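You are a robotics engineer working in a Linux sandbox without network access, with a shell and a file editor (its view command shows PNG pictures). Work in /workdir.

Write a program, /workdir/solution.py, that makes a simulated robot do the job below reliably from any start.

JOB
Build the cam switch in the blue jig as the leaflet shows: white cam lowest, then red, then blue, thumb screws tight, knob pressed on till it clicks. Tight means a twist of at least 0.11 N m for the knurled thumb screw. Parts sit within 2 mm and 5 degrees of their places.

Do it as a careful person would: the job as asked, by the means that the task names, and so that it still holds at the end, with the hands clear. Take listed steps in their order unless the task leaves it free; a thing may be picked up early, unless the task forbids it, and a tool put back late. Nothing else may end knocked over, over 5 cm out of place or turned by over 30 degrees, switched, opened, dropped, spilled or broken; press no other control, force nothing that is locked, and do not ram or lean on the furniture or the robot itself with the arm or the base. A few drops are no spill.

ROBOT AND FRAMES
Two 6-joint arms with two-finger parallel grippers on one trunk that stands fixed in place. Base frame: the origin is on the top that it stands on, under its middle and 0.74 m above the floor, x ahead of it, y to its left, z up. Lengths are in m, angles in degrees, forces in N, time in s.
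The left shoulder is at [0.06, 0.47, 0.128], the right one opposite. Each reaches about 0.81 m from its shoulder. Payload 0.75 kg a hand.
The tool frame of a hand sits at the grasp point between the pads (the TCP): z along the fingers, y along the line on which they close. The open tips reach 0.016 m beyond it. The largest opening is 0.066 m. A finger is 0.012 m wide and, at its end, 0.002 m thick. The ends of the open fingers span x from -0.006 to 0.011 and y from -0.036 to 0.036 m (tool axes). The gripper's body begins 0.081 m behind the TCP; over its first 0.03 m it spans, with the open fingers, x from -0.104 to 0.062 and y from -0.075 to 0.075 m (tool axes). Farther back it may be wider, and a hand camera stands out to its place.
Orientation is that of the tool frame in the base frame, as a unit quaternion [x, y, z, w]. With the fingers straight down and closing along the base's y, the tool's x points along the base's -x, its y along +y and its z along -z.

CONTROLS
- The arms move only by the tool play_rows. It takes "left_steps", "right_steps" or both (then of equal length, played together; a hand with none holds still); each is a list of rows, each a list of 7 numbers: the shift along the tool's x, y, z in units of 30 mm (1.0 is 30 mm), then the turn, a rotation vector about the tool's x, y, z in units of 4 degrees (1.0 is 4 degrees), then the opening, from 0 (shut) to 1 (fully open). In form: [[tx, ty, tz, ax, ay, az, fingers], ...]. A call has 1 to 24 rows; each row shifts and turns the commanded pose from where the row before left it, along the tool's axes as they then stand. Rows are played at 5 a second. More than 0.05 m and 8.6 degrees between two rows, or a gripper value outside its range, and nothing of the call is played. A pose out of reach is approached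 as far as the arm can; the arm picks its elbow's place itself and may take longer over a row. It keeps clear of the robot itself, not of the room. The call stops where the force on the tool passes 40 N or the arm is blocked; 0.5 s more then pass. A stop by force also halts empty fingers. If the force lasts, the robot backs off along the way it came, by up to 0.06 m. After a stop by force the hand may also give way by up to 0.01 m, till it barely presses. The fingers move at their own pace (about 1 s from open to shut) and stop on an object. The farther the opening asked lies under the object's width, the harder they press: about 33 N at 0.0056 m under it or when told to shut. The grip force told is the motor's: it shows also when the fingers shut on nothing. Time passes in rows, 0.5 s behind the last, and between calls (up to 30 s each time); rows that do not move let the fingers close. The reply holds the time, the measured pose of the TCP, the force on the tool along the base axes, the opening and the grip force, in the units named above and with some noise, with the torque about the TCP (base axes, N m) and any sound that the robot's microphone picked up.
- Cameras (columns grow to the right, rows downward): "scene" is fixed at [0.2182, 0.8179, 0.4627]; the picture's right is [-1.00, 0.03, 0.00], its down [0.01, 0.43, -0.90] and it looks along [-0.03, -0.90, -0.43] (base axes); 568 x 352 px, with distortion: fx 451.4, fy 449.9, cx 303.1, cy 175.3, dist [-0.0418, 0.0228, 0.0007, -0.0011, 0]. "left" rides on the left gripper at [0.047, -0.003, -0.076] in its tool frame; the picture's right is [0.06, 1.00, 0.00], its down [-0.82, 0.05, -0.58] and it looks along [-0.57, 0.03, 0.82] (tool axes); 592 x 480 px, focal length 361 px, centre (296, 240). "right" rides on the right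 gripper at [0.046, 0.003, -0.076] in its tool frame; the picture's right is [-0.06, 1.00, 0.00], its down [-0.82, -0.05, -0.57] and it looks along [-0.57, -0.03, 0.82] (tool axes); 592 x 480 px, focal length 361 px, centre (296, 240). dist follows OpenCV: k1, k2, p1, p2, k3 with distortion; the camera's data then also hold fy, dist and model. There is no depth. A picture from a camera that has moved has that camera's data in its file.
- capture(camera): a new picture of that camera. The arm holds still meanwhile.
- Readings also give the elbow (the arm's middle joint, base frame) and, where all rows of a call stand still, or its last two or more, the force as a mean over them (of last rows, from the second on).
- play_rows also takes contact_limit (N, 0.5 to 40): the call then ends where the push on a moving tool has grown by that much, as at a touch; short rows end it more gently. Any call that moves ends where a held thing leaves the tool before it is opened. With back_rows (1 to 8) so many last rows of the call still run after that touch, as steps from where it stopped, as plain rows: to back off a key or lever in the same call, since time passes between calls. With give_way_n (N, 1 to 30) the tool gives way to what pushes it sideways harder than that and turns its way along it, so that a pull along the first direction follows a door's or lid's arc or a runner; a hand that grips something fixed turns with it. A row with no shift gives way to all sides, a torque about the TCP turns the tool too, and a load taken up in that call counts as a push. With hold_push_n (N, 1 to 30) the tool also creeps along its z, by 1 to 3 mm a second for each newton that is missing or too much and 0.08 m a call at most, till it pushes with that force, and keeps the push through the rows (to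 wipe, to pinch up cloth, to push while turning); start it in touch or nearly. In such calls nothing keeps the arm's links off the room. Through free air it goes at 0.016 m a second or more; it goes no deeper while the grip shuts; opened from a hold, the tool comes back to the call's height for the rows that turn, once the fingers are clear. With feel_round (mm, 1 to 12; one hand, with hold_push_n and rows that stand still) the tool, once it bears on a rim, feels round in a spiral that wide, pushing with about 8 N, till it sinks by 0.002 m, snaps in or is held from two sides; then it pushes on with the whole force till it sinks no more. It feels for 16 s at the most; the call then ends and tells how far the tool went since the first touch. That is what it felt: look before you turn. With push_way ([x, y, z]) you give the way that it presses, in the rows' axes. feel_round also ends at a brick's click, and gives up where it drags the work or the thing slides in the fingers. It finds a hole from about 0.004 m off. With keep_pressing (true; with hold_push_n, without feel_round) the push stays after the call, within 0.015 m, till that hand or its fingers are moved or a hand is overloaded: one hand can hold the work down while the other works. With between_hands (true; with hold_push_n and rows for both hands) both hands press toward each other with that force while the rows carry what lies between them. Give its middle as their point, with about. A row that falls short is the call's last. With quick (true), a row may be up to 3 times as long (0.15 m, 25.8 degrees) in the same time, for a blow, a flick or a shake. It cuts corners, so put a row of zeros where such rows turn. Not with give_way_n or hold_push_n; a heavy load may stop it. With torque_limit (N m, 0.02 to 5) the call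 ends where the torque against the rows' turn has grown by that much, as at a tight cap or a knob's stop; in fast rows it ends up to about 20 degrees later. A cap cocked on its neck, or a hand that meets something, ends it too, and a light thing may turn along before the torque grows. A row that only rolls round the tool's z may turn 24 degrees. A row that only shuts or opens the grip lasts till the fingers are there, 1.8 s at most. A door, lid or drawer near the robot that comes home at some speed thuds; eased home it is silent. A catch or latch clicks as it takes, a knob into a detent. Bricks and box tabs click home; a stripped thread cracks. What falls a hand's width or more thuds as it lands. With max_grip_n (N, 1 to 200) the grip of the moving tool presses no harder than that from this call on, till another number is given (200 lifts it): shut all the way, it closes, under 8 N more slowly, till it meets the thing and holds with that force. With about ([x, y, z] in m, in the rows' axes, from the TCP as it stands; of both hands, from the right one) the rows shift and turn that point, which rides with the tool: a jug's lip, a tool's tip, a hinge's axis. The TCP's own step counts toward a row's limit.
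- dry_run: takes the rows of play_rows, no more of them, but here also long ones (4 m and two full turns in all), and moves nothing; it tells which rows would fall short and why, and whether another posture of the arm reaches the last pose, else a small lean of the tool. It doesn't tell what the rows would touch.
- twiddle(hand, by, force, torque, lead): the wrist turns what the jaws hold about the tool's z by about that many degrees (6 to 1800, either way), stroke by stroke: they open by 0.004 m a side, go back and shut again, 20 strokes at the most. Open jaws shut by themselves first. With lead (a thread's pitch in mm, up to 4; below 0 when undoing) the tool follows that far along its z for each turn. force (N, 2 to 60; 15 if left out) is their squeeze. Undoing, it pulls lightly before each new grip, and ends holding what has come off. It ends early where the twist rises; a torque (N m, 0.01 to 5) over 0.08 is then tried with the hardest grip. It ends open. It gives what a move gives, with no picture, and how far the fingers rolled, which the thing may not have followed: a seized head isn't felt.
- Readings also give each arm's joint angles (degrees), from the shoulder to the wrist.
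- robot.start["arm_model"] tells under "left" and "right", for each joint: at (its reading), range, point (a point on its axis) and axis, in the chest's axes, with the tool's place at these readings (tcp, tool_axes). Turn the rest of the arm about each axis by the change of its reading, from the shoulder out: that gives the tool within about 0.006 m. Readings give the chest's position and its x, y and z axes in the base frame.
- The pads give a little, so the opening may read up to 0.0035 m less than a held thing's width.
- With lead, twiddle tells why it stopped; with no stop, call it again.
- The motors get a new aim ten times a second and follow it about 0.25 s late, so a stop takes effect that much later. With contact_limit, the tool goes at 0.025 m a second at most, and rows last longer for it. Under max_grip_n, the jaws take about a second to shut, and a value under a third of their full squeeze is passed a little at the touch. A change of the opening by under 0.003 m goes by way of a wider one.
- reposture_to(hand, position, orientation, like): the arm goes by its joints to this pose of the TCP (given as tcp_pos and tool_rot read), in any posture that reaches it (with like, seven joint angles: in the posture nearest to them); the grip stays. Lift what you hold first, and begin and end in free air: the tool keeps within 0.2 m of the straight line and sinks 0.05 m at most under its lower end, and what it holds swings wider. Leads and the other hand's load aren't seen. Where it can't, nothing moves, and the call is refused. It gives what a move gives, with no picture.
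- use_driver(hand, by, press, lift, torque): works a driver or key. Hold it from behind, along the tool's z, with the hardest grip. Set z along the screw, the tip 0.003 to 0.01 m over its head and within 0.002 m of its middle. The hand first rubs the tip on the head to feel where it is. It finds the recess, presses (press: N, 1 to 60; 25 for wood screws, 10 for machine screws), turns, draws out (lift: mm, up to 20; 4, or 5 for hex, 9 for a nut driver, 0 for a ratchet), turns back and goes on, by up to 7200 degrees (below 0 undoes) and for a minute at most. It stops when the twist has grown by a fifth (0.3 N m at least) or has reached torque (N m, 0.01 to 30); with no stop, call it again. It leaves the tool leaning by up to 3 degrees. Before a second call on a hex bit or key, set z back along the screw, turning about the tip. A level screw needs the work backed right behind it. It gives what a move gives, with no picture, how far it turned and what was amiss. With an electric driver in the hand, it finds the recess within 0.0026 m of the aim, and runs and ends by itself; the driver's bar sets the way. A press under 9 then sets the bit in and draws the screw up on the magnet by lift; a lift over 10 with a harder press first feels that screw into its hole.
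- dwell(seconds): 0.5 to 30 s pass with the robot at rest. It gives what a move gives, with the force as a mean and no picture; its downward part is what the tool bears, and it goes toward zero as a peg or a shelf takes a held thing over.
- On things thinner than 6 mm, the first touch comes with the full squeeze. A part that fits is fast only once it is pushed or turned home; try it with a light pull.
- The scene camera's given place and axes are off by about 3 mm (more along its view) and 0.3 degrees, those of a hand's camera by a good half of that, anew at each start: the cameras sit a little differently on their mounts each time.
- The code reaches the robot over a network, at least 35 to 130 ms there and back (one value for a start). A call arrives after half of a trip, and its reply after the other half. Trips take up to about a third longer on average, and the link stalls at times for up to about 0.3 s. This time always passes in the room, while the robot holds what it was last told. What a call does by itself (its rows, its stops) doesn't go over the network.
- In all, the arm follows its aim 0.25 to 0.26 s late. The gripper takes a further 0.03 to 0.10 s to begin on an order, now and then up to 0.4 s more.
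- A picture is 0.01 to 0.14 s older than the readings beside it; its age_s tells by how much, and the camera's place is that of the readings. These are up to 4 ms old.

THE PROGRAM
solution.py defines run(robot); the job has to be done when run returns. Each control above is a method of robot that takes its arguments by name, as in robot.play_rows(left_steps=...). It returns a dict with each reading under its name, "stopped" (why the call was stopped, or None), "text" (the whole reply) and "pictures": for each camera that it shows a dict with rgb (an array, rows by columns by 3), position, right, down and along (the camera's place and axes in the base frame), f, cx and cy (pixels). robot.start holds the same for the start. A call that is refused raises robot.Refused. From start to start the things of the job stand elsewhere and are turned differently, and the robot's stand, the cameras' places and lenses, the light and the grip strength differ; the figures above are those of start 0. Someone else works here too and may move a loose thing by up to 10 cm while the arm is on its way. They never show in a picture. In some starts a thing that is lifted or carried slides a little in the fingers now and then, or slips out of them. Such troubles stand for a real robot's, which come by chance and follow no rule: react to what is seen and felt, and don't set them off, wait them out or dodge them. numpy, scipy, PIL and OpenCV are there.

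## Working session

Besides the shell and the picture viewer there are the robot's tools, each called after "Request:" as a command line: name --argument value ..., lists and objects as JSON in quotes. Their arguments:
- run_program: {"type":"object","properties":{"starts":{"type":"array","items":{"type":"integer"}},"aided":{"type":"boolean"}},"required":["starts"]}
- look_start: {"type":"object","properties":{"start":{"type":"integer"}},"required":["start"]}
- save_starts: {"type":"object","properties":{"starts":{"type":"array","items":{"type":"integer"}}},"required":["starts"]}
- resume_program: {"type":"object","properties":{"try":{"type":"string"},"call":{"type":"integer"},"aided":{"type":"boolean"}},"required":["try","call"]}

Start 0 reads:
time: 0.0
left_tcp_pos: [0.3054, 0.3732, 0.2485]
left_tool_rot: [0.0, 1.0, 0.002, -0.006]
left_wrist_force: [0.3, -0.4, 0.3]
left_wrist_torque: [-0.05, -0.02, 0.0]
left_gripper_width: 0.0659
left_gripper_force: 0.0
left_joint angles: [21.5, -17.5, 0.0, 104.4, 0.1, 93.9, 21.4]
left_elbow: [0.0275, 0.482, 0.4326]
right_tcp_pos: [0.3954, -0.4691, 0.2031]
right_tool_rot: [0.0, 1.0, 0.0, -0.007]
right_wrist_force: [0.0, 0.1, 0.7]
right_wrist_torque: [0.04, -0.01, -0.03]
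right_gripper_width: 0.0661
right_gripper_force: 0.1
right_joint angles: [0.1, -3.8, 0.0, 99.2, 0.0, 85.4, 0.0]
right_elbow: [0.1011, -0.4684, 0.4318]
chest position: [-0.0001, 0.0003, 0.128]
chest axes: [[1.0, 0.0, 0.0], [0.0, 1.0, 0.0], [0.0, 0.0, 1.0]]
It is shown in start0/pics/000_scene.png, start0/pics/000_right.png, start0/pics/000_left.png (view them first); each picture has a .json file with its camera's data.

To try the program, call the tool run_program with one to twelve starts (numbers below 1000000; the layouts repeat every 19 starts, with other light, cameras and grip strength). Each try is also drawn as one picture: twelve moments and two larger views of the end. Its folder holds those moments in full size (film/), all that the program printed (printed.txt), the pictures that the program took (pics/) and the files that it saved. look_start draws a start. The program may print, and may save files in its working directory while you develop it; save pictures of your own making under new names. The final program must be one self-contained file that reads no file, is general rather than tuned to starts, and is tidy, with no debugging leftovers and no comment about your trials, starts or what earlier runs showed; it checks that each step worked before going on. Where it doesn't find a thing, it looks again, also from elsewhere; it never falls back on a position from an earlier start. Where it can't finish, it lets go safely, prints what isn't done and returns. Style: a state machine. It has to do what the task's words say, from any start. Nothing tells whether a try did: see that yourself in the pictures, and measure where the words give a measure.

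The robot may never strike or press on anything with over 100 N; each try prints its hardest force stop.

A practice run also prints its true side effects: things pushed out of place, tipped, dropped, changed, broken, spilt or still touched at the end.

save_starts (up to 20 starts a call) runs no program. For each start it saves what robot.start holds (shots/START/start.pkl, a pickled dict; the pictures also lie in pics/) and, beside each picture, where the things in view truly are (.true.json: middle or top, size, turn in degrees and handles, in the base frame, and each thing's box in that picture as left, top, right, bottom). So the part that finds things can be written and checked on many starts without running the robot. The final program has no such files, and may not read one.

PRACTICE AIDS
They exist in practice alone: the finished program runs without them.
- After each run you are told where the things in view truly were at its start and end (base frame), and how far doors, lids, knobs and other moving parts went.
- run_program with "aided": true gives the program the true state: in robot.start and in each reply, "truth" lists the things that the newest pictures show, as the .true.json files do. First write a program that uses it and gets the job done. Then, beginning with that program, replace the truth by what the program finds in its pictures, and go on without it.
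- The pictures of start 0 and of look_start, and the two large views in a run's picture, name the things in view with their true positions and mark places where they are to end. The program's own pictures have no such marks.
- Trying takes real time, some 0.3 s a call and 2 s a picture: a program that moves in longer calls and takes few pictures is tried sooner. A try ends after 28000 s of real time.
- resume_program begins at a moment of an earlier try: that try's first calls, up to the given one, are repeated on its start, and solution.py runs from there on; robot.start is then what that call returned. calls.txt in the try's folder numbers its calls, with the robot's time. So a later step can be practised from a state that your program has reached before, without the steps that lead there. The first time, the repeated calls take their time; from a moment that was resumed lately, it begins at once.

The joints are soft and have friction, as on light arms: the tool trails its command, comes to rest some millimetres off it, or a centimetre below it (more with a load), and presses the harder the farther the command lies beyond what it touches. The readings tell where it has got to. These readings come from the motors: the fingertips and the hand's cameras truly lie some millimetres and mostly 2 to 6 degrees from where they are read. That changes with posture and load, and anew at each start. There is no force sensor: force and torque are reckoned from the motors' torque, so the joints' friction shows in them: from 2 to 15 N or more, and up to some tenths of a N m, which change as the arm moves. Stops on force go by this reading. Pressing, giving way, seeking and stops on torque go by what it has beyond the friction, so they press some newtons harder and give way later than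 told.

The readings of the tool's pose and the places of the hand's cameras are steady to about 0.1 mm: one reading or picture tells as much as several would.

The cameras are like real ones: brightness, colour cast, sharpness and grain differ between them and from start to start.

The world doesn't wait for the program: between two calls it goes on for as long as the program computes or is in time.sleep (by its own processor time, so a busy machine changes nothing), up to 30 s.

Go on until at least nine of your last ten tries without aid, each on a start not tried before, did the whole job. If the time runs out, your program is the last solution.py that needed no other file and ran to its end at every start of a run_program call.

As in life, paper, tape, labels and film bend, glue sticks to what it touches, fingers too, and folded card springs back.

```bash
cd /workdir; ls -laR . | head -50; cat start0/pics/*.json; nproc; free -g; python3 -V
```

```text
.:
total 16
drwxr-xr-x  4 agent agent 4096 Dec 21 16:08 .
drwxr-xr-x 22 root  root  4096 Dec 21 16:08 ..
drwxr-xr-x  2 agent agent 4096 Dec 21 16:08 pics
drwxr-xr-x  3 agent agent 4096 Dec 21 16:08 start0

./pics:
total 8
drwxr-xr-x 2 agent agent 4096 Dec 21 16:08 .
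drwxr-xr-x 4 agent agent 4096 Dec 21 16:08 ..

./start0:
total 12
drwxr-xr-x 3 agent agent 4096 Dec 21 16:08 .
drwxr-xr-x 4 agent agent 4096 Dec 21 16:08 ..
drwxr-xr-x 2 agent agent 4096 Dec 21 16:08 pics

./start0/pics:
total 948
drwxr-xr-x 2 agent agent   4096 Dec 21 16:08 .
drwxr-xr-x 3 agent agent   4096 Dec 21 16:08 ..
-rw-r--r-- 1 agent agent    197 Jan  1  1970 000_left.json
-rw-r--r-- 1 agent agent 323288 Jan  1  1970 000_left.png
-rw-r--r-- 1 agent agent    200 Jan  1  1970 000_right.json
-rw-r--r-- 1 agent agent 312471 Jan  1  1970 000_right.png
-rw-r--r-- 1 agent agent    277 Jan  1  1970 000_scene.json
-rw-r--r-- 1 agent agent 310098 Jan  1  1970 000_scene.png
{"position": [0.2599, 0.3702, 0.3256], "right": [-0.0594, 0.9983, 0.0062], "down": [0.824, 0.0455, 0.5648], "along": [0.5635, 0.0387, -0.8253], "f": 360.9, "cx": 296.0, "cy": 240.0, "age_s": 0.055}{"position": [0.3508, -0.4666, 0.2797], "right": [0.0589, 0.9982, 0.0016], "down": [0.8253, -0.0495, 0.5626], "along": [0.5617, -0.0318, -0.8267], "f": 360.9, "cx": 296.0, "cy": 240.0, "age_s": 0.028}{"position": [0.2182, 0.8179, 0.4627], "right": [-0.9996, 0.0291, 0.0], "down": [0.0126, 0.4332, -0.9012], "along": [-0.0262, -0.9008, -0.4334], "f": 451.4, "cx": 303.1, "cy": 175.3, "fy": 449.9, "dist": [-0.0418, 0.0228, 0.0007, -0.0011, 0], "model": "radial", "age_s": 0.036}2
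               total        used        free      shared  buff/cache   available
Mem:               3           0           3           0           0           3
Swap:              0           0           0
Python 3.13.15
```

View /workdir/start0/pics/000_scene.png

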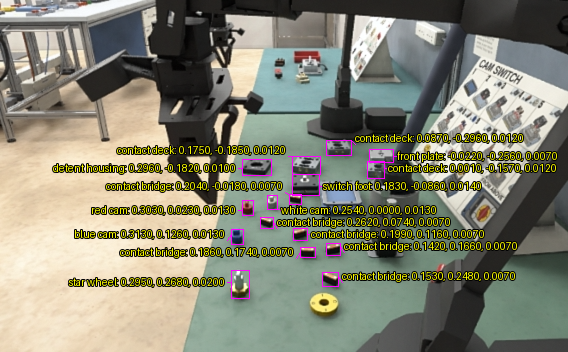

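View /workdir/start0/pics/000_right.png

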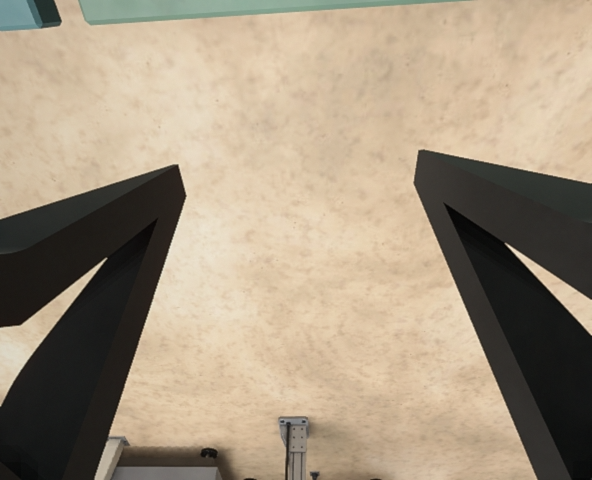

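View /workdir/start0/pics/000_left.png

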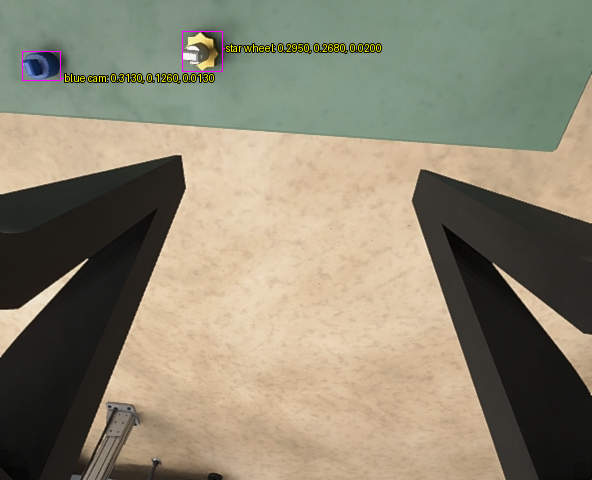

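Request:
save_starts --starts '[0,1,2,3,4,5,6,7,8,9,10,11,12,13,14,15,16,17,18]'

```text
shots/0: start.pkl, pics/000_scene.true.json, pics/000_right.true.json, pics/000_left.true.json
shots/1: start.pkl, pics/000_scene.true.json, pics/000_right.true.json, pics/000_left.true.json
shots/2: start.pkl, pics/000_scene.true.json, pics/000_right.true.json, pics/000_left.true.json
shots/3: start.pkl, pics/000_scene.true.json, pics/000_right.true.json, pics/000_left.true.json
shots/4: start.pkl, pics/000_scene.true.json, pics/000_right.true.json, pics/000_left.true.json
shots/5: start.pkl, pics/000_scene.true.json, pics/000_right.true.json, pics/000_left.true.json
shots/6: start.pkl, pics/000_scene.true.json, pics/000_right.true.json, pics/000_left.true.json
shots/7: start.pkl, pics/000_scene.true.json, pics/000_right.true.json, pics/000_left.true.json
shots/8: start.pkl, pics/000_scene.true.json, pics/000_right.true.json, pics/000_left.true.json
shots/9: start.pkl, pics/000_scene.true.json, pics/000_right.true.json, pics/000_left.true.json
shots/10: start.pkl, pics/000_scene.true.json, pics/000_right.true.json, pics/000_left.true.json
shots/11: start.pkl, pics/000_scene.true.json, pics/000_right.true.json, pics/000_left.true.json
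shots/12: start.pkl, pics/000_scene.true.json, pics/000_right.true.json, pics/000_left.true.json
shots/13: start.pkl, pics/000_scene.true.json, pics/000_right.true.json, pics/000_left.true.json
shots/14: start.pkl, pics/000_scene.true.json, pics/000_right.true.json, pics/000_left.true.json
shots/15: start.pkl, pics/000_scene.true.json, pics/000_right.true.json, pics/000_left.true.json
shots/16: start.pkl, pics/000_scene.true.json, pics/000_right.true.json, pics/000_left.true.json
shots/17: start.pkl, pics/000_scene.true.json, pics/000_right.true.json, pics/000_left.true.json
shots/18: start.pkl, pics/000_scene.true.json, pics/000_right.true.json, pics/000_left.true.json
```

Request:
look_start --start 1

```text
time: 0.0
left_tcp_pos: [0.3135, 0.4213, 0.314]
left_tool_rot: [0.0, 1.0, 0.002, -0.005]
left_wrist_force: [-0.1, -0.1, 0.2]
left_wrist_torque: [0.05, -0.03, 0.0]
left_gripper_width: 0.0659
left_gripper_force: 0.2
left_joint angles: [10.9, -16.6, 0.0, 90.9, -0.1, 106.4, 10.8]
left_elbow: [0.0314, 0.4753, 0.4338]
right_tcp_pos: [0.2893, -0.005, 0.2133]
right_tool_rot: [-0.001, 1.0, -0.008, -0.004]
right_wrist_force: [-0.9, -0.4, -0.3]
right_wrist_torque: [0.05, 0.0, 0.01]
right_gripper_width: 0.066
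right_gripper_force: 0.1
right_joint angles: [63.8, 39.2, 0.0, 33.2, 0.1, 108.5, 63.6]
right_elbow: [0.1631, -0.255, 0.3214]
chest position: [0.0, -0.0001, 0.128]
chest axes: [[1.0, -0.0002, 0.0], [0.0002, 1.0, 0.0], [0.0, 0.0, 1.0]]
pictures: runs/002_start1/pics/000_scene.png, runs/002_start1/pics/000_right.png, runs/002_start1/pics/000_left.png
```

View /workdir/runs/002_start1/pics/000_scene.png

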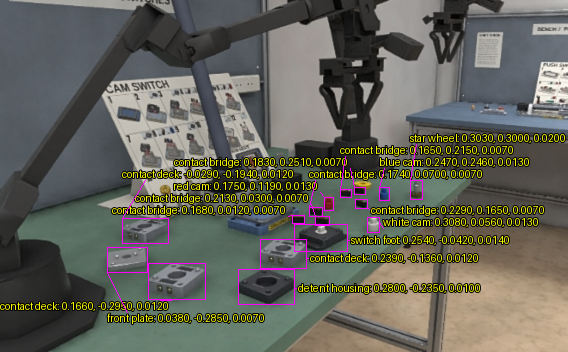

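```bash
cd /workdir; cat shots/0/pics/000_scene.true.json; echo; python3 -c "
import pickle
s=pickle.load(open('shots/0/start.pkl','rb'))
for k,v in s.items():
    if k=='pictures':
        for c,p in v.items(): print(c,{a:(b if a!='rgb' else b.shape) for a,b in p.items()})
    else: print(k,':',v)
"; pip list 2>/dev/null; which gcc g++ cc clang
```

```text
{"time_s": 0.0, "things": [{"name": "switch foot", "centre": [0.183, -0.086, 0.014], "size": [0.08, 0.058, 0.028], "yaw": 89.0, "tilt": 0, "foot_top_z": [0.0, 0.028], "box": [292, 174, 319, 195]}, {"name": "contact deck", "centre": [0.175, -0.185, 0.012], "size": [0.058, 0.058, 0.023], "yaw": 73.0, "tilt": 0, "foot_top_z": [0.0, 0.023], "box": [292, 156, 320, 174]}, {"name": "white cam", "centre": [0.254, 0.0, 0.013], "size": [0.024, 0.02, 0.025], "yaw": 81.0, "tilt": 0, "foot_top_z": [0.0, 0.025], "box": [267, 195, 277, 209]}, {"name": "contact bridge", "centre": [0.204, -0.018, 0.007], "size": [0.01, 0.024, 0.014], "yaw": 70.0, "tilt": 0, "foot_top_z": [0.0, 0.014], "box": [289, 194, 301, 204]}, {"name": "contact bridge", "centre": [0.262, 0.074, 0.007], "size": [0.01, 0.024, 0.014], "yaw": 55.0, "tilt": 0, "foot_top_z": [0.0, 0.014], "box": [260, 217, 273, 228]}, {"name": "contact deck", "centre": [0.087, -0.296, 0.012], "size": [0.058, 0.058, 0.023], "yaw": 94.0, "tilt": 0, "foot_top_z": [0.0, 0.023], "box": [326, 140, 351, 155]}, {"name": "red cam", "centre": [0.303, 0.023, 0.013], "size": [0.02, 0.022, 0.025], "yaw": 92.0, "tilt": 0, "foot_top_z": [0.0, 0.025], "box": [242, 200, 253, 215]}, {"name": "contact bridge", "centre": [0.199, 0.116, 0.007], "size": [0.01, 0.024, 0.014], "yaw": 118.0, "tilt": 0, "foot_top_z": [0.0, 0.014], "box": [293, 228, 307, 240]}, {"name": "contact bridge", "centre": [0.186, 0.174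, 0.007], "size": [0.01, 0.024, 0.014], "yaw": 83.0, "tilt": 0, "foot_top_z": [0.0, 0.014], "box": [300, 247, 315, 257]}, {"name": "contact deck", "centre": [0.001, -0.157, 0.012], "size": [0.058, 0.058, 0.023], "yaw": 82.0, "tilt": 0, "foot_top_z": [0.0, 0.023], "box": [367, 161, 384, 178]}, {"name": "blue cam", "centre": [0.313, 0.126, 0.013], "size": [0.02, 0.022, 0.025], "yaw": -177.0, "tilt": 0, "foot_top_z": [0.0, 0.025], "box": [231, 229, 243, 244]}, {"name": "contact bridge", "centre": [0.142, 0.166, 0.007], "size": [0.01, 0.024, 0.014], "yaw": 109.0, "tilt": 0, "foot_top_z": [0.0, 0.014], "box": [326, 243, 340, 255]}, {"name": "contact bridge", "centre": [0.153, 0.248, 0.007], "size": [0.01, 0.024, 0.014], "yaw": 54.0, "tilt": 0, "foot_top_z": [0.0, 0.014], "box": [322, 272, 338, 286]}, {"name": "detent housing", "centre": [0.296, -0.182, 0.01], "size": [0.058, 0.058, 0.019], "yaw": 75.0, "tilt": 0, "foot_top_z": [0.0, 0.019], "box": [242, 159, 271, 175]}, {"name": "star wheel", "centre": [0.295, 0.268, 0.02], "size": [0.027, 0.027, 0.039], "yaw": 87.0, "tilt": 0, "foot_top_z": [0.0, 0.039], "box": [231, 270, 249, 298]}, {"name": "front plate", "centre": [-0.022, -0.256, 0.007], "size": [0.058, 0.058, 0.014], "yaw": 86.0, "tilt": 0, "foot_top_z": [0.0, 0.014], "box": [369, 149, 393, 162]}]}
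stopped : None
text : time: 0.0
left_tcp_pos: [0.3054, 0.3732, 0.2485]
left_tool_rot: [0.0, 1.0, 0.002, -0.006]
left_wrist_force: [0.3, -0.4, 0.3]
left_wrist_torque: [-0.05, -0.02, 0.0]
left_gripper_width: 0.0659
left_gripper_force: 0.0
left_joint angles: [21.5, -17.5, 0.0, 104.4, 0.1, 93.9, 21.4]
left_elbow: [0.0275, 0.482, 0.4326]
right_tcp_pos: [0.3954, -0.4691, 0.2031]
right_tool_rot: [0.0, 1.0, 0.0, -0.007]
right_wrist_force: [0.0, 0.1, 0.7]
right_wrist_torque: [0.04, -0.01, -0.03]
right_gripper_width: 0.0661
right_gripper_force: 0.1
right_joint angles: [0.1, -3.8, 0.0, 99.2, 0.0, 85.4, 0.0]
right_elbow: [0.1011, -0.4684, 0.4318]
chest position: [-0.0001, 0.0003, 0.128]
chest axes: [[1.0, 0.0, 0.0], [0.0, 1.0, 0.0], [0.0, 0.0, 1.0]]
time : 0.0
left_tcp_pos : [0.3054, 0.3732, 0.2485]
left_tool_rot : [0.0, 1.0, 0.002, -0.006]
left_wrist_force : [0.3, -0.4, 0.3]
left_wrist_torque : [-0.05, -0.02, 0.0]
left_gripper_width : 0.0659
left_gripper_force : 0.0
left_joint angles : [21.5, -17.5, 0.0, 104.4, 0.1, 93.9, 21.4]
left_elbow : [0.0275, 0.482, 0.4326]
right_tcp_pos : [0.3954, -0.4691, 0.2031]
right_tool_rot : [0.0, 1.0, 0.0, -0.007]
right_wrist_force : [0.0, 0.1, 0.7]
right_wrist_torque : [0.04, -0.01, -0.03]
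right_gripper_width : 0.0661
right_gripper_force : 0.1
right_joint angles : [0.1, -3.8, 0.0, 99.2, 0.0, 85.4, 0.0]
right_elbow : [0.1011, -0.4684, 0.4318]
chest position : [-0.0001, 0.0003, 0.128]
chest axes : [[1.0, 0.0, 0.0], [0.0, 1.0, 0.0], [0.0, 0.0, 1.0]]
scene {'position': array([0.2182, 0.8179, 0.4627]), 'right': array([-0.9996,  0.0291,  0.    ]), 'down': array([ 0.0126,  0.4332, -0.9012]), 'along': array([-0.0262, -0.9008, -0.4334]), 'f': 451.4, 'cx': 303.1, 'cy': 175.3, 'fy': 449.9, 'dist': array([-0.0418,  0.0228,  0.0007, -0.0011,  0.    ]), 'model': 'radial', 'age_s': 0.036, 'rgb': (352, 568, 3)}
right {'position': array([ 0.3508, -0.4666,  0.2797]), 'right': array([0.0589, 0.9982, 0.0016]), 'down': array([ 0.8253, -0.0495,  0.5626]), 'along': array([ 0.5617, -0.0318, -0.8267]), 'f': 360.9, 'cx': 296.0, 'cy': 240.0, 'age_s': 0.028, 'rgb': (480, 592, 3)}
left {'position': array([0.2599, 0.3702, 0.3256]), 'right': array([-0.0594,  0.9983,  0.0062]), 'down': array([0.824 , 0.0455, 0.5648]), 'along': array([ 0.5635,  0.0387, -0.8253]), 'f': 360.9, 'cx': 296.0, 'cy': 240.0, 'age_s': 0.055, 'rgb': (480, 592, 3)}
arm_model : {'left': {'at': [21.51, -17.47, 0.0, 104.39, 0.07, 93.85, 21.42], 'range': [[-175.0, 175.0], [-104.0, 70.0], [0.0, 0.0], [2.0, 178.0], [-175.0, 175.0], [-105.0, 126.0], [-175.0, 175.0]], 'point': [[0.06, 0.47, -0.048], [0.06, 0.47, 0.0], [0.06, 0.47, 0.0], [0.0291, 0.4822, 0.3041], [0.2149, 0.409, 0.3148], [0.3078, 0.3723, 0.3202], [0.3064, 0.3727, 0.2154]], 'axis': [[0.0, 0.0, -1.0], [0.3667, 0.9304, 0.0], [0.0, 0.0, 0.0], [0.3667, 0.9304, 0.0], [-0.929, 0.3661, -0.0537], [0.3667, 0.9303, -0.0012], [0.013, -0.0038, 0.9999]], 'slides': [False, False, False, False, False, False, False], 'tcp': [0.3053, 0.3731, 0.1205], 'tool_axes': [[-0.9999, 0.0008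, 0.0122], [0.0008, 1.0, 0.0038], [-0.0122, 0.0038, -0.9999]]}, 'right': {'at': [0.12, -3.77, 0.0, 99.19, 0.03, 85.45, 0.04], 'range': [[-175.0, 175.0], [-104.0, 70.0], [0.0, 0.0], [2.0, 178.0], [-175.0, 175.0], [-105.0, 126.0], [-175.0, 175.0]], 'point': [[0.06, -0.47, -0.048], [0.06, -0.47, 0.0], [0.06, -0.47, 0.0], [0.0997, -0.4699, 0.3033], [0.2988, -0.4695, 0.2844], [0.3984, -0.4693, 0.275], [0.3968, -0.4693, 0.1702]], 'axis': [[0.0, 0.0, 1.0], [-0.002, 1.0, 0.0], [0.0, 0.0, 0.0], [-0.002, 1.0, 0.0], [0.9955, 0.002, -0.0944], [-0.002, 1.0, 0.0005], [-0.0151, 0.0004, -0.9999]], 'slides': [False, False, False, False, False, False, False], 'tcp': [0.3954, -0.4692, 0.0752], 'tool_axes': [[-0.9999, -0.0004, 0.0143], [-0.0004, 1.0, 0.0004], [-0.0143, 0.0004, -0.9999]]}}which: no gcc in (/usr/local/sbin:/usr/local/bin:/usr/sbin:/usr/bin:/sbin:/bin)
which: no g++ in (/usr/local/sbin:/usr/local/bin:/usr/sbin:/usr/bin:/sbin:/bin)
which: no cc in (/usr/local/sbin:/usr/local/bin:/usr/sbin:/usr/bin:/sbin:/bin)
which: no clang in (/usr/local/sbin:/usr/local/bin:/usr/sbin:/usr/bin:/sbin:/bin)
```

```bash
cd /workdir; mkdir -p v; python3 -c "
import pickle,numpy as np,cv2
ims=[]
for i in range(19):
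    s=pickle.load(open(f'shots/{i}/start.pkl','rb'))
    p=s['pictures']['scene']; print(i,p['position'],p['along'],p['f'],p['rgb'].shape, s['left_tcp_pos'],s['right_tcp_pos'],s['pictures']['left']['f'],s['pictures']['left']['rgb'].shape, s['chest position'])
    im=cv2.resize(p['rgb'],(568,352)).copy(); cv2.putText(im,str(i),(5,25),0,0.9,(255,0,0),2); ims.append(im)
ims.append(ims[0]*0)
for k in range(2):
    g=np.vstack([np.hstack(ims[k*9+r*3:k*9+r*3+3]) for r in range(3)])
    cv2.imwrite(f'v/scenes{k}.png',g[...,::-1])
"; python3 -c "
import numpy, scipy, cv2, PIL; print(numpy.__version__, scipy.__version__, cv2.__version__, PIL.__version__)
import importlib
for m in ['matplotlib','torch','sklearn','skimage','numba','mujoco']:
    try: importlib.import_module(m); print(m,'ok')
    except Exception as e: print(m,'no')
"
```

```text
0 [0.2182 0.8179 0.4627] [-0.0262 -0.9008 -0.4334] 451.4 (352, 568, 3) [0.3054, 0.3732, 0.2485] [0.3954, -0.4691, 0.2031] 360.9 (480, 592, 3) [-0.0001, 0.0003, 0.128]
1 [ 0.6469 -0.704   0.3286] [-0.5287  0.8092 -0.2565] 471.1 (352, 568, 3) [0.3135, 0.4213, 0.314] [0.2893, -0.005, 0.2133] 360.9 (480, 592, 3) [0.0, -0.0001, 0.128]
2 [0.8719 1.0599 0.4164] [-0.5048 -0.8316 -0.2315] 471.1 (352, 568, 3) [0.3949, 0.4269, 0.2539] [0.3951, -0.4701, 0.2032] 360.9 (480, 592, 3) [-0.0001, -0.0, 0.1279]
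3 [-0.7395  0.7531  0.6689] [ 0.6687 -0.6012 -0.4375] 471.1 (352, 568, 3) [0.2885, -0.0024, 0.2134] [0.3101, -0.3937, 0.281] 360.9 (480, 592, 3) [-0.0, 0.0001, 0.1281]
4 [0.348  0.7906 0.3809] [-0.198  -0.9272 -0.3179] 443.6 (352, 568, 3) [0.3034, 0.3301, 0.3146] [0.2894, 0.0039, 0.2135] 360.9 (480, 592, 3) [0.0001, 0.0, 0.1282]
5 [-0.4615 -0.714   0.5732] [ 0.6803  0.5788 -0.4497] 471.1 (352, 568, 3) [0.3956, 0.4693, 0.2421] [0.3248, -0.5006, 0.2475] 360.9 (480, 592, 3) [0.0, -0.0001, 0.1281]
6 [0.685  0.8142 0.3599] [-0.4736 -0.8471 -0.241 ] 471.1 (352, 568, 3) [0.3318, 0.4729, 0.2673] [0.3952, -0.4706, 0.2033] 360.9 (480, 592, 3) [0.0001, -0.0, 0.1279]
7 [0.7042 0.7017 0.339 ] [-0.5515 -0.7979 -0.2431] 471.1 (352, 568, 3) [0.2997, 0.292, 0.3299] [0.3953, -0.47, 0.2033] 360.9 (480, 592, 3) [-0.0001, -0.0, 0.128]
8 [ 0.6595 -0.6969  0.3903] [-0.5344  0.7791 -0.3276] 443.3 (352, 568, 3) [0.3278, 0.3654, 0.2903] [0.2895, 0.008, 0.2131] 360.9 (480, 592, 3) [-0.0001, 0.0001, 0.1281]
9 [0.8816 0.8907 0.5962] [-0.5312 -0.7448 -0.404 ] 471.1 (352, 568, 3) [0.2896, 0.3024, 0.3414] [0.3954, -0.4692, 0.2032] 360.9 (480, 592, 3) [-0.0001, 0.0001, 0.1277]
10 [-0.6864 -0.4622  0.5276] [ 0.7693  0.4968 -0.4018] 471.1 (352, 568, 3) [0.3954, 0.4694, 0.2035] [0.3496, -0.4269, 0.3125] 360.9 (480, 592, 3) [0.0002, -0.0, 0.1278]
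11 [-0.4345 -0.8181  0.3887] [ 0.6378  0.7251 -0.2597] 471.1 (352, 568, 3) [0.3961, 0.4699, 0.2478] [0.3642, -0.4663, 0.2529] 360.9 (480, 592, 3) [0.0001, -0.0, 0.128]
12 [-0.3529 -0.8314  0.5992] [ 0.4954  0.7342 -0.4642] 443.8 (352, 568, 3) [0.3964, 0.4708, 0.2546] [0.3531, -0.4675, 0.2592] 360.9 (480, 592, 3) [-0.0, 0.0001, 0.1281]
13 [-0.5245 -0.4801  0.4466] [ 0.7334  0.5767 -0.36  ] 471.1 (352, 568, 3) [0.35, 0.0402, 0.213] [0.3426, -0.2386, 0.2527] 360.9 (480, 592, 3) [-0.0, -0.0, 0.1279]
14 [0.5848 1.136  0.3678] [-0.3121 -0.9297 -0.1956] 471.1 (352, 568, 3) [0.3031, 0.289, 0.3102] [0.3955, -0.4698, 0.2038] 360.9 (480, 592, 3) [-0.0001, 0.0, 0.1281]
15 [ 0.8973 -0.6547  0.4729] [-0.6984  0.6351 -0.3301] 471.1 (352, 568, 3) [0.2993, 0.292, 0.2924] [0.3952, -0.4697, 0.2034] 360.9 (480, 592, 3) [0.0, 0.0001, 0.1281]
16 [0.8213 0.5744 0.4765] [-0.6607 -0.6433 -0.3867] 471.1 (352, 568, 3) [0.2863, 0.3056, 0.3371] [0.2885, 0.0043, 0.2132] 360.9 (480, 592, 3) [-0.0002, -0.0001, 0.1281]
17 [0.658  0.6869 0.3233] [-0.5824 -0.7812 -0.2248] 471.1 (352, 568, 3) [0.2545, 0.3319, 0.3382] [0.3953, -0.4703, 0.2036] 360.9 (480, 592, 3) [0.0001, -0.0, 0.128]
18 [-0.6865 -0.3946  0.3271] [ 0.9149  0.3461 -0.2077] 471.1 (352, 568, 3) [0.3952, 0.4701, 0.2036] [0.3574, -0.3722, 0.304] 360.9 (480, 592, 3) [0.0, 0.0002, 0.1278]
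2.3.5 1.16.1 4.12.0 12.3.0
matplotlib no
torch no
sklearn no
skimage no
numba no
mujoco ok
```

View /workdir/v/scenes0.png

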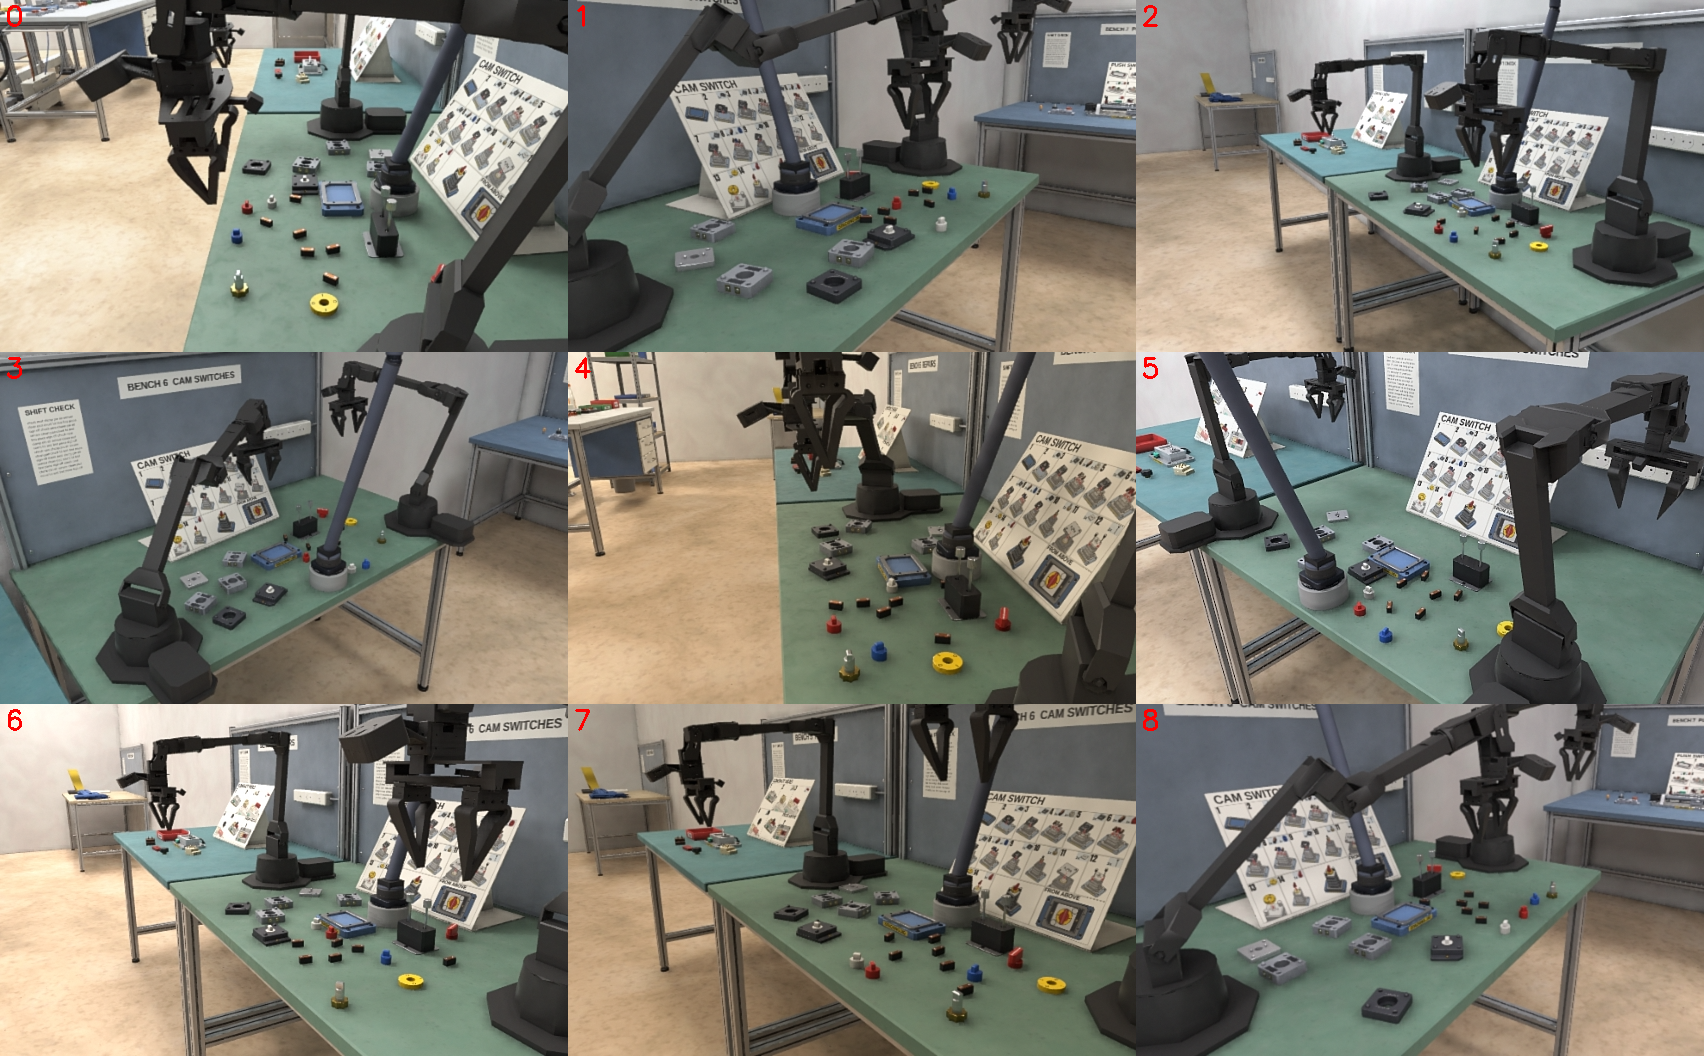

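View /workdir/v/scenes1.png

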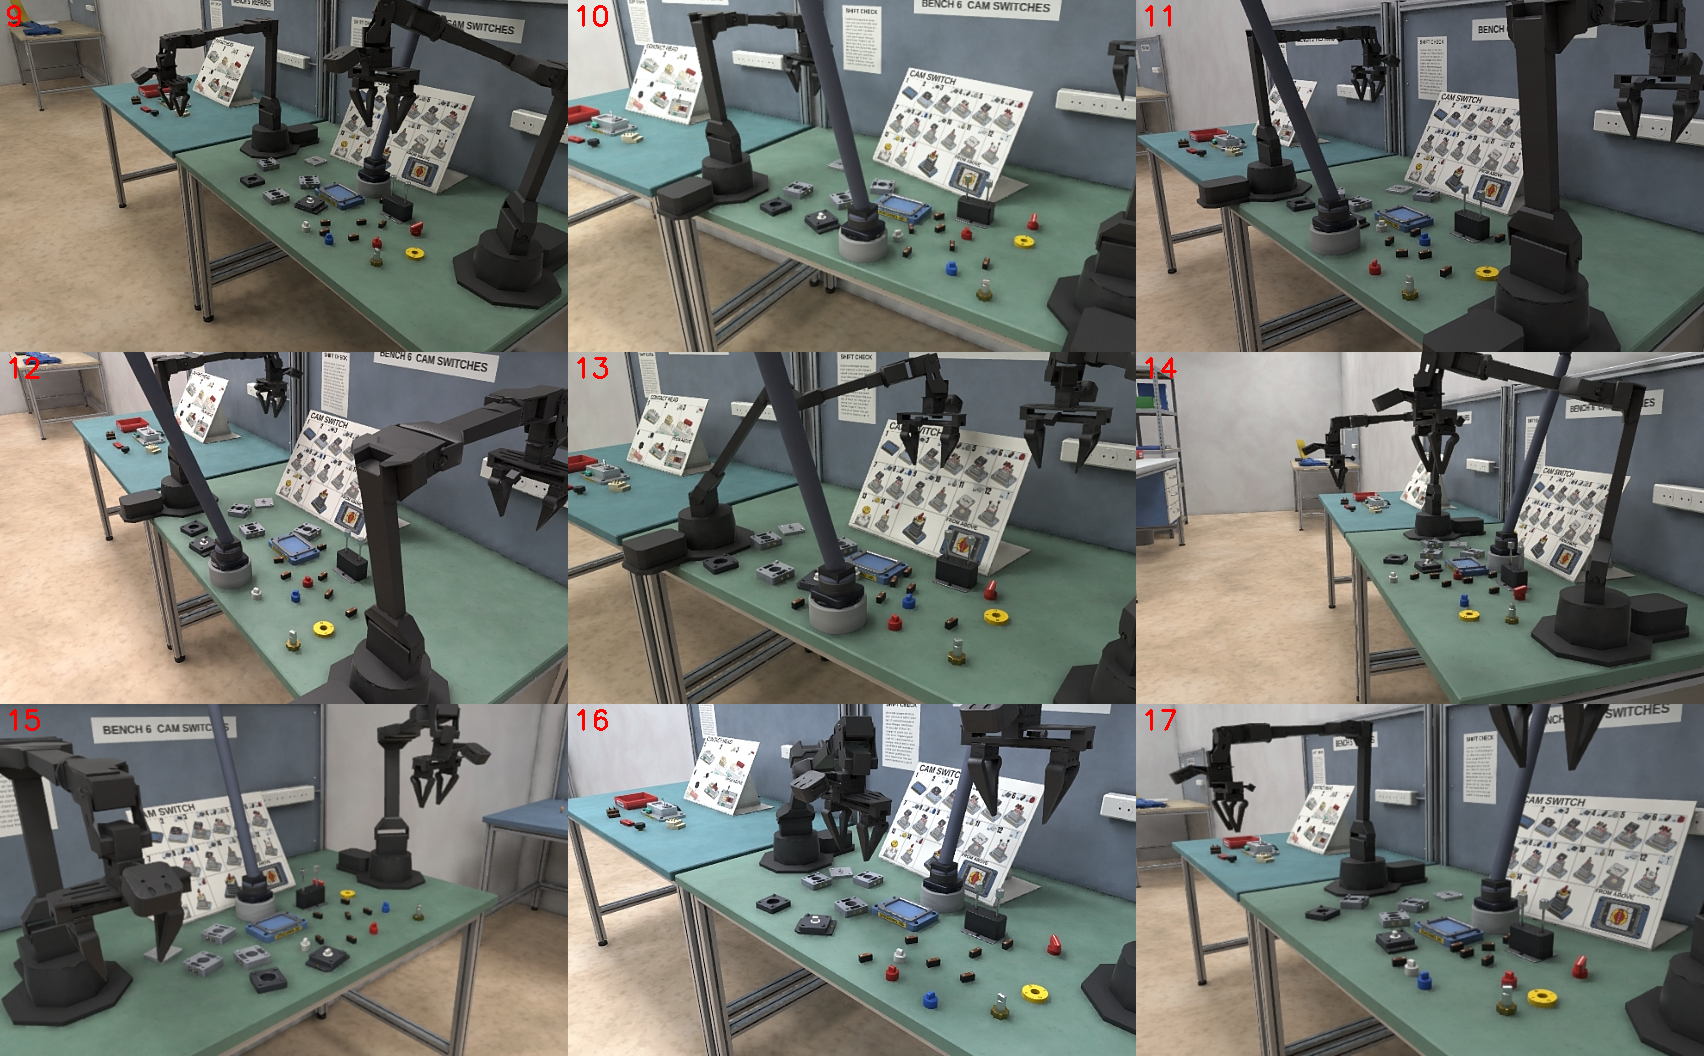

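```bash
cd /workdir; python3 -c "
import json,glob,collections
by=collections.defaultdict(list)
for i in range(19):
    seen=set()
    for f in glob.glob(f'shots/{i}/pics/*.true.json'):
        for t in json.load(open(f))['things']:
            k=(t['name'],tuple(t['centre']))
            if k in seen: continue
            seen.add(k); by[t['name']].append((i,t))
for n,l in by.items():
    print(n,len(l),{k:v for k,v in l[0][1].items() if k not in('box','name')})
    print('   ',' '.join(f\"{i}:({t['centre'][0]:.2f},{t['centre'][1]:.2f},{t.get('yaw')})\" for i,t in l))
"
```

```text
switch foot 19 {'centre': [0.183, -0.086, 0.014], 'size': [0.08, 0.058, 0.028], 'yaw': 89.0, 'tilt': 0, 'foot_top_z': [0.0, 0.028]}
    0:(0.18,-0.09,89.0) 1:(0.25,-0.04,83.0) 2:(0.26,-0.07,126.0) 3:(0.05,0.16,-68.0) 4:(0.26,-0.06,117.0) 5:(0.12,0.00,-94.0) 6:(0.29,-0.04,91.0) 7:(0.29,-0.09,106.0) 8:(0.26,-0.08,123.0) 9:(0.21,-0.02,108.0) 10:(0.04,0.14,-113.0) 11:(0.08,0.08,-80.0) 12:(0.00,0.16,-79.0) 13:(0.07,0.11,-77.0) 14:(0.21,-0.06,95.0) 15:(0.30,-0.04,101.0) 16:(0.28,-0.12,128.0) 17:(0.22,-0.04,80.0) 18:(0.11,0.00,-71.0)
contact deck 57 {'centre': [0.175, -0.185, 0.012], 'size': [0.058, 0.058, 0.023], 'yaw': 73.0, 'tilt': 0, 'foot_top_z': [0.0, 0.023]}
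    0:(0.17,-0.18,73.0) 0:(0.09,-0.30,94.0) 0:(0.00,-0.16,82.0) 1:(0.24,-0.14,100.0) 1:(0.17,-0.29,101.0) 1:(-0.03,-0.19,96.0) 2:(0.15,-0.14,101.0) 2:(0.14,-0.28,62.0) 2:(0.06,-0.15,110.0) 3:(0.15,0.20,-97.0) 3:(0.13,0.31,-66.0) 3:(0.25,0.12,-50.0) 4:(0.23,-0.17,113.0) 4:(0.15,-0.32,63.0) 4:(0.01,-0.14,99.0) 5:(0.06,0.12,-87.0) 5:(0.16,0.22,-97.0) 5:(0.21,0.07,-90.0) 6:(0.24,-0.15,82.0) 6:(0.17,-0.23,87.0) 6:(-0.00,-0.17,67.0) 7:(0.16,-0.17,117.0) 7:(0.17,-0.27,90.0) 7:(0.04,-0.20,60.0) 8:(0.14,-0.16,93.0) 8:(0.07,-0.30,88.0) 8:(0.02,-0.14,102.0) 9:(0.26,-0.12,86.0) 9:(0.16,-0.33,82.0) 9:(0.13,-0.14,60.0) 10:(0.15,0.16,-120.0) 10:(0.14,0.29,-85.0) 10:(0.27,0.12,-70.0) 11:(0.16,0.18,-84.0) 11:(0.16,0.29,-120.0) 11:(0.34,0.12,-65.0) 12:(0.14,0.17,-96.0) 12:(0.17,0.30,-51.0) 12:(0.27,0.07,-72.0) 13:(0.04,0.21,-93.0) 13:(0.14,0.36,-104.0) 13:(0.23,0.19,-105.0) 14:(0.16,-0.18,59.0) 14:(0.12,-0.31,95.0) 14:(0.04,-0.15,124.0) 15:(0.19,-0.15,82.0) 15:(0.15,-0.24,104.0) 15:(0.05,-0.14,110.0) 16:(0.17,-0.12,76.0) 16:(0.13,-0.29,85.0) 16:(0.03,-0.21,94.0) 17:(0.16,-0.15,69.0) 17:(0.16,-0.33,135.0) 17:(0.06,-0.21,117.0) 18:(0.06,0.11,-96.0) 18:(0.15,0.14,-71.0) 18:(0.24,0.16,-88.0)
white cam 19 {'centre': [0.254, 0.0, 0.013], 'size': [0.024, 0.02, 0.025], 'yaw': 81.0, 'tilt': 0, 'foot_top_z': [0.0, 0.025]}
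    0:(0.25,0.00,81.0) 1:(0.31,0.06,78.0) 2:(0.17,0.02,133.0) 3:(-0.01,-0.08,-102.0) 4:(0.15,0.05,108.0) 5:(0.06,-0.07,-82.0) 6:(0.17,-0.04,123.0) 7:(0.31,0.08,130.0) 8:(0.31,0.05,104.0) 9:(0.29,0.07,94.0) 10:(0.07,-0.04,-39.0) 11:(0.12,0.00,-41.0) 12:(0.01,-0.10,-63.0) 13:(0.14,0.08,-93.0) 14:(0.33,0.03,120.0) 15:(0.23,-0.04,120.0) 16:(0.25,0.09,97.0) 17:(0.27,0.09,106.0) 18:(-0.01,-0.15,-82.0)
contact bridge 109 {'centre': [0.204, -0.018, 0.007], 'size': [0.01, 0.024, 0.014], 'yaw': 70.0, 'tilt': 0, 'foot_top_z': [0.0, 0.014]}
    0:(0.20,-0.02,70.0) 0:(0.26,0.07,55.0) 0:(0.20,0.12,118.0) 0:(0.19,0.17,83.0) 0:(0.14,0.17,109.0) 0:(0.15,0.25,54.0) 1:(0.17,0.01,122.0) 1:(0.21,0.03,92.0) 1:(0.23,0.17,72.0) 1:(0.17,0.07,101.0) 1:(0.18,0.25,91.0) 1:(0.17,0.21,111.0) 2:(0.26,0.05,101.0) 2:(0.12,0.10,104.0) 2:(0.22,0.15,138.0) 2:(0.11,0.16,93.0) 2:(0.21,0.24,69.0) 2:(0.15,0.22,101.0) 3:(0.26,-0.07,-121.0) 3:(0.17,-0.08,-119.0) 4:(0.26,0.10,62.0) 4:(0.16,0.11,103.0) 4:(0.22,0.10,86.0) 4:(0.04,0.06,82.0) 4:(0.19,0.14,112.0) 4:(0.12,0.24,70.0) 5:(0.06,-0.14,-49.0) 5:(0.19,-0.11,-70.0) 5:(0.15,-0.18,-105.0) 5:(0.13,-0.10,-88.0) 5:(0.08,-0.20,-81.0) 5:(0.18,-0.22,-75.0) 6:(0.19,0.07,102.0) 6:(0.17,0.11,57.0) 6:(0.28,0.11,78.0) 6:(0.26,0.03,70.0) 6:(0.23,0.13,86.0) 6:(0.06,0.25,90.0) 7:(0.12,0.07,94.0) 7:(0.19,0.01,115.0) 7:(0.16,0.12,95.0) 7:(0.19,0.17,82.0) 7:(0.23,0.25,86.0) 7:(0.23,0.09,94.0) 8:(0.09,0.07,106.0) 8:(0.20,0.09,112.0) 8:(0.17,0.12,101.0) 8:(0.25,0.06,117.0) 8:(0.15,0.18,117.0) 8:(0.21,0.14,114.0) 9:(0.24,0.08,61.0) 9:(0.22,0.17,74.0) 9:(0.27,0.11,86.0) 9:(0.16,0.13,68.0) 9:(0.12,0.17,107.0) 10:(0.20,-0.07,-114.0) 10:(0.15,-0.10,-110.0) 10:(0.12,-0.05,-56.0) 10:(0.03,-0.09,-85.0) 10:(0.08,-0.24,-81.0) 10:(0.10,-0.15,-66.0) 11:(0.09,-0.07,-62.0) 11:(0.16,-0.07,-80.0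) 11:(0.10,-0.17,-107.0) 11:(0.07,-0.13,-125.0) 11:(0.08,-0.25,-75.0) 11:(0.27,-0.21,-84.0) 12:(0.13,-0.01,-115.0) 12:(0.26,-0.02,-87.0) 12:(0.11,-0.08,-87.0) 12:(0.18,-0.13,-78.0) 12:(0.15,-0.27,-87.0) 12:(0.15,-0.19,-64.0) 13:(-0.01,0.08,-90.0) 13:(0.21,-0.00,-77.0) 13:(0.16,-0.00,-70.0) 13:(0.10,-0.02,-76.0) 13:(0.16,-0.05,-80.0) 13:(0.10,-0.17,-98.0) 14:(0.21,0.10,109.0) 14:(0.27,0.02,120.0) 14:(0.22,0.03,82.0) 14:(0.07,0.07,110.0) 14:(0.15,0.09,87.0) 14:(0.12,0.18,105.0) 15:(0.23,0.01,73.0) 15:(0.13,0.10,103.0) 15:(0.11,0.21,93.0) 15:(0.27,0.06,86.0) 15:(0.19,0.21,86.0) 15:(0.18,0.15,58.0) 16:(0.30,0.05,68.0) 16:(0.19,0.06,60.0) 16:(0.22,0.14,63.0) 16:(0.14,0.18,80.0) 16:(0.22,0.22,65.0) 16:(0.07,0.21,86.0) 17:(0.27,0.05,70.0) 17:(0.10,0.09,49.0) 17:(0.15,0.06,85.0) 17:(0.04,0.08,109.0) 17:(0.15,0.09,89.0) 17:(0.15,0.14,103.0) 18:(0.01,-0.07,-75.0) 18:(0.12,-0.07,-119.0) 18:(0.14,-0.14,-110.0) 18:(0.21,-0.11,-65.0) 18:(0.03,-0.16,-54.0) 18:(0.19,-0.28,-80.0)
red cam 19 {'centre': [0.303, 0.023, 0.013], 'size': [0.02, 0.022, 0.025], 'yaw': 92.0, 'tilt': 0, 'foot_top_z': [0.0, 0.025]}
    0:(0.30,0.02,92.0) 1:(0.17,0.12,27.0) 2:(0.30,0.10,60.0) 3:(0.12,-0.03,-97.0) 4:(0.28,0.17,90.0) 5:(0.01,-0.10,-125.0) 6:(0.17,0.02,85.0) 7:(0.31,0.12,68.0) 8:(0.31,0.14,67.0) 9:(0.20,0.23,39.0) 10:(0.16,-0.16,-143.0) 11:(-0.01,-0.16,-137.0) 12:(0.13,-0.13,-91.0) 13:(0.04,-0.10,-103.0) 14:(0.16,0.05,60.0) 15:(0.28,0.13,94.0) 16:(0.30,0.12,91.0) 17:(0.18,0.22,96.0) 18:(0.09,-0.20,-134.0)
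blue cam 19 {'centre': [0.313, 0.126, 0.013], 'size': [0.02, 0.022, 0.025], 'yaw': -177.0, 'tilt': 0, 'foot_top_z': [0.0, 0.025]}
    0:(0.31,0.13,-177.0) 1:(0.25,0.25,166.0) 2:(0.29,0.17,144.0) 3:(-0.02,-0.13,-36.0) 4:(0.22,0.26,-169.0) 5:(-0.01,-0.20,12.0) 6:(0.15,0.18,133.0) 7:(0.18,0.23,-169.0) 8:(0.30,0.23,126.0) 9:(0.28,0.15,148.0) 10:(0.02,-0.19,-53.0) 11:(0.14,-0.12,-8.0) 12:(0.08,-0.16,-47.0) 13:(0.11,-0.07,12.0) 14:(0.22,0.24,131.0) 15:(0.21,0.25,171.0) 16:(0.32,0.21,165.0) 17:(0.28,0.14,165.0) 18:(-0.02,-0.28,-15.0)
detent housing 19 {'centre': [0.296, -0.182, 0.01], 'size': [0.058, 0.058, 0.019], 'yaw': 75.0, 'tilt': 0, 'foot_top_z': [0.0, 0.019]}
    0:(0.30,-0.18,75.0) 1:(0.28,-0.23,88.0) 2:(0.30,-0.26,72.0) 3:(0.04,0.29,-73.0) 4:(0.24,-0.30,102.0) 5:(0.06,0.28,-117.0) 6:(0.28,-0.25,60.0) 7:(0.28,-0.23,122.0) 8:(0.28,-0.28,106.0) 9:(0.26,-0.25,89.0) 10:(0.04,0.28,-102.0) 11:(0.06,0.28,-96.0) 12:(0.02,0.27,-76.0) 13:(-0.00,0.34,-101.0) 14:(0.27,-0.16,57.0) 15:(0.28,-0.18,70.0) 16:(0.28,-0.27,96.0) 17:(0.26,-0.29,118.0) 18:(0.16,0.25,-90.0)
star wheel 19 {'centre': [0.295, 0.268, 0.02], 'size': [0.027, 0.027, 0.039], 'yaw': 87.0, 'tilt': 0, 'foot_top_z': [0.0, 0.039]}
    0:(0.29,0.27,87.0) 1:(0.30,0.30,76.0) 2:(0.27,0.30,135.0) 3:(0.05,-0.28,-54.0) 4:(0.27,0.29,87.0) 5:(0.06,-0.32,-101.0) 6:(0.32,0.27,127.0) 7:(0.28,0.29,89.0) 8:(0.32,0.29,129.0) 9:(0.25,0.28,79.0) 10:(-0.01,-0.27,-67.0) 11:(-0.01,-0.27,-99.0) 12:(-0.01,-0.28,-72.0) 13:(0.02,-0.22,-42.0) 14:(0.16,0.35,83.0) 15:(0.30,0.27,129.0) 16:(0.26,0.30,81.0) 17:(0.24,0.27,140.0) 18:(-0.01,-0.33,-47.0)
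front plate 19 {'centre': [-0.022, -0.256, 0.007], 'size': [0.058, 0.058, 0.014], 'yaw': 86.0, 'tilt': 0, 'foot_top_z': [0.0, 0.014]}
    0:(-0.02,-0.26,86.0) 1:(0.04,-0.28,54.0) 2:(0.01,-0.31,116.0) 3:(0.24,0.26,-96.0) 4:(-0.06,-0.24,78.0) 5:(0.26,0.29,-123.0) 6:(0.04,-0.30,51.0) 7:(0.05,-0.34,100.0) 8:(-0.02,-0.28,82.0) 9:(0.01,-0.27,95.0) 10:(0.34,0.31,-90.0) 11:(0.33,0.23,-69.0) 12:(0.27,0.32,-115.0) 13:(0.24,0.37,-116.0) 14:(0.03,-0.29,68.0) 15:(0.04,-0.28,111.0) 16:(0.04,-0.30,56.0) 17:(-0.07,-0.25,86.0) 18:(0.28,0.27,-117.0)
dial ring 2 {'centre': [0.207, -0.31, 0.005], 'size': [0.041, 0.041, 0.009], 'yaw': -79.0, 'tilt': 0, 'foot_top_z': [0.0, 0.009]}
    3:(0.21,-0.31,-79.0) 9:(0.15,0.30,128.0)
knurled thumb screw 2 {'centre': [0.251, -0.121, 0.054], 'size': [0.016, 0.016, 0.102], 'yaw': -90.0, 'tilt': 2, 'foot_top_z': [0.003, 0.105]}
    3:(0.25,-0.12,-90.0) 3:(0.25,-0.17,-90.0)
bar knob 1 {'centre': [0.308, -0.278, 0.014], 'size': [0.025, 0.04, 0.027], 'yaw': -57.0, 'tilt': 0, 'foot_top_z': [0.0, 0.027]}
    3:(0.31,-0.28,-57.0)
```

```bash
cd /workdir; cat > tools.py <<'EOF'
import numpy as np, cv2, json, pickle, glob
def ray(p,u,v):
    x=(u-p['cx'])/p['f']; y=(v-p['cy'])/p.get('fy',p['f'])
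    return np.array(p['right'])*x+np.array(p['down'])*y+np.array(p['along'])
def ground(p,u,v,z=0):
    d=ray(p,u,v); o=np.array(p['position']); return o+d*(z-o[2])/d[2]
EOF
python3 -c "
from tools import *
s=pickle.load(open('shots/10/start.pkl','rb')); p=s['pictures']['scene']
for uv in [(307,160),(427,200),(295,250),(335,210),(408,222)]: print(ground(p,*uv))
cv2.imwrite('v/a.png',cv2.resize(p['rgb'][...,::-1],None,fx=3,fy=3,interpolation=cv2.INTER_CUBIC))
"
```

```text
[0.4267727  0.24269146 0.        ]
[ 0.36208655 -0.15217625  0.        ]
[-0.0057878  -0.00295765  0.        ]
[0.19139087 0.01407642 0.        ]
[ 0.23046042 -0.15383576  0.        ]
```

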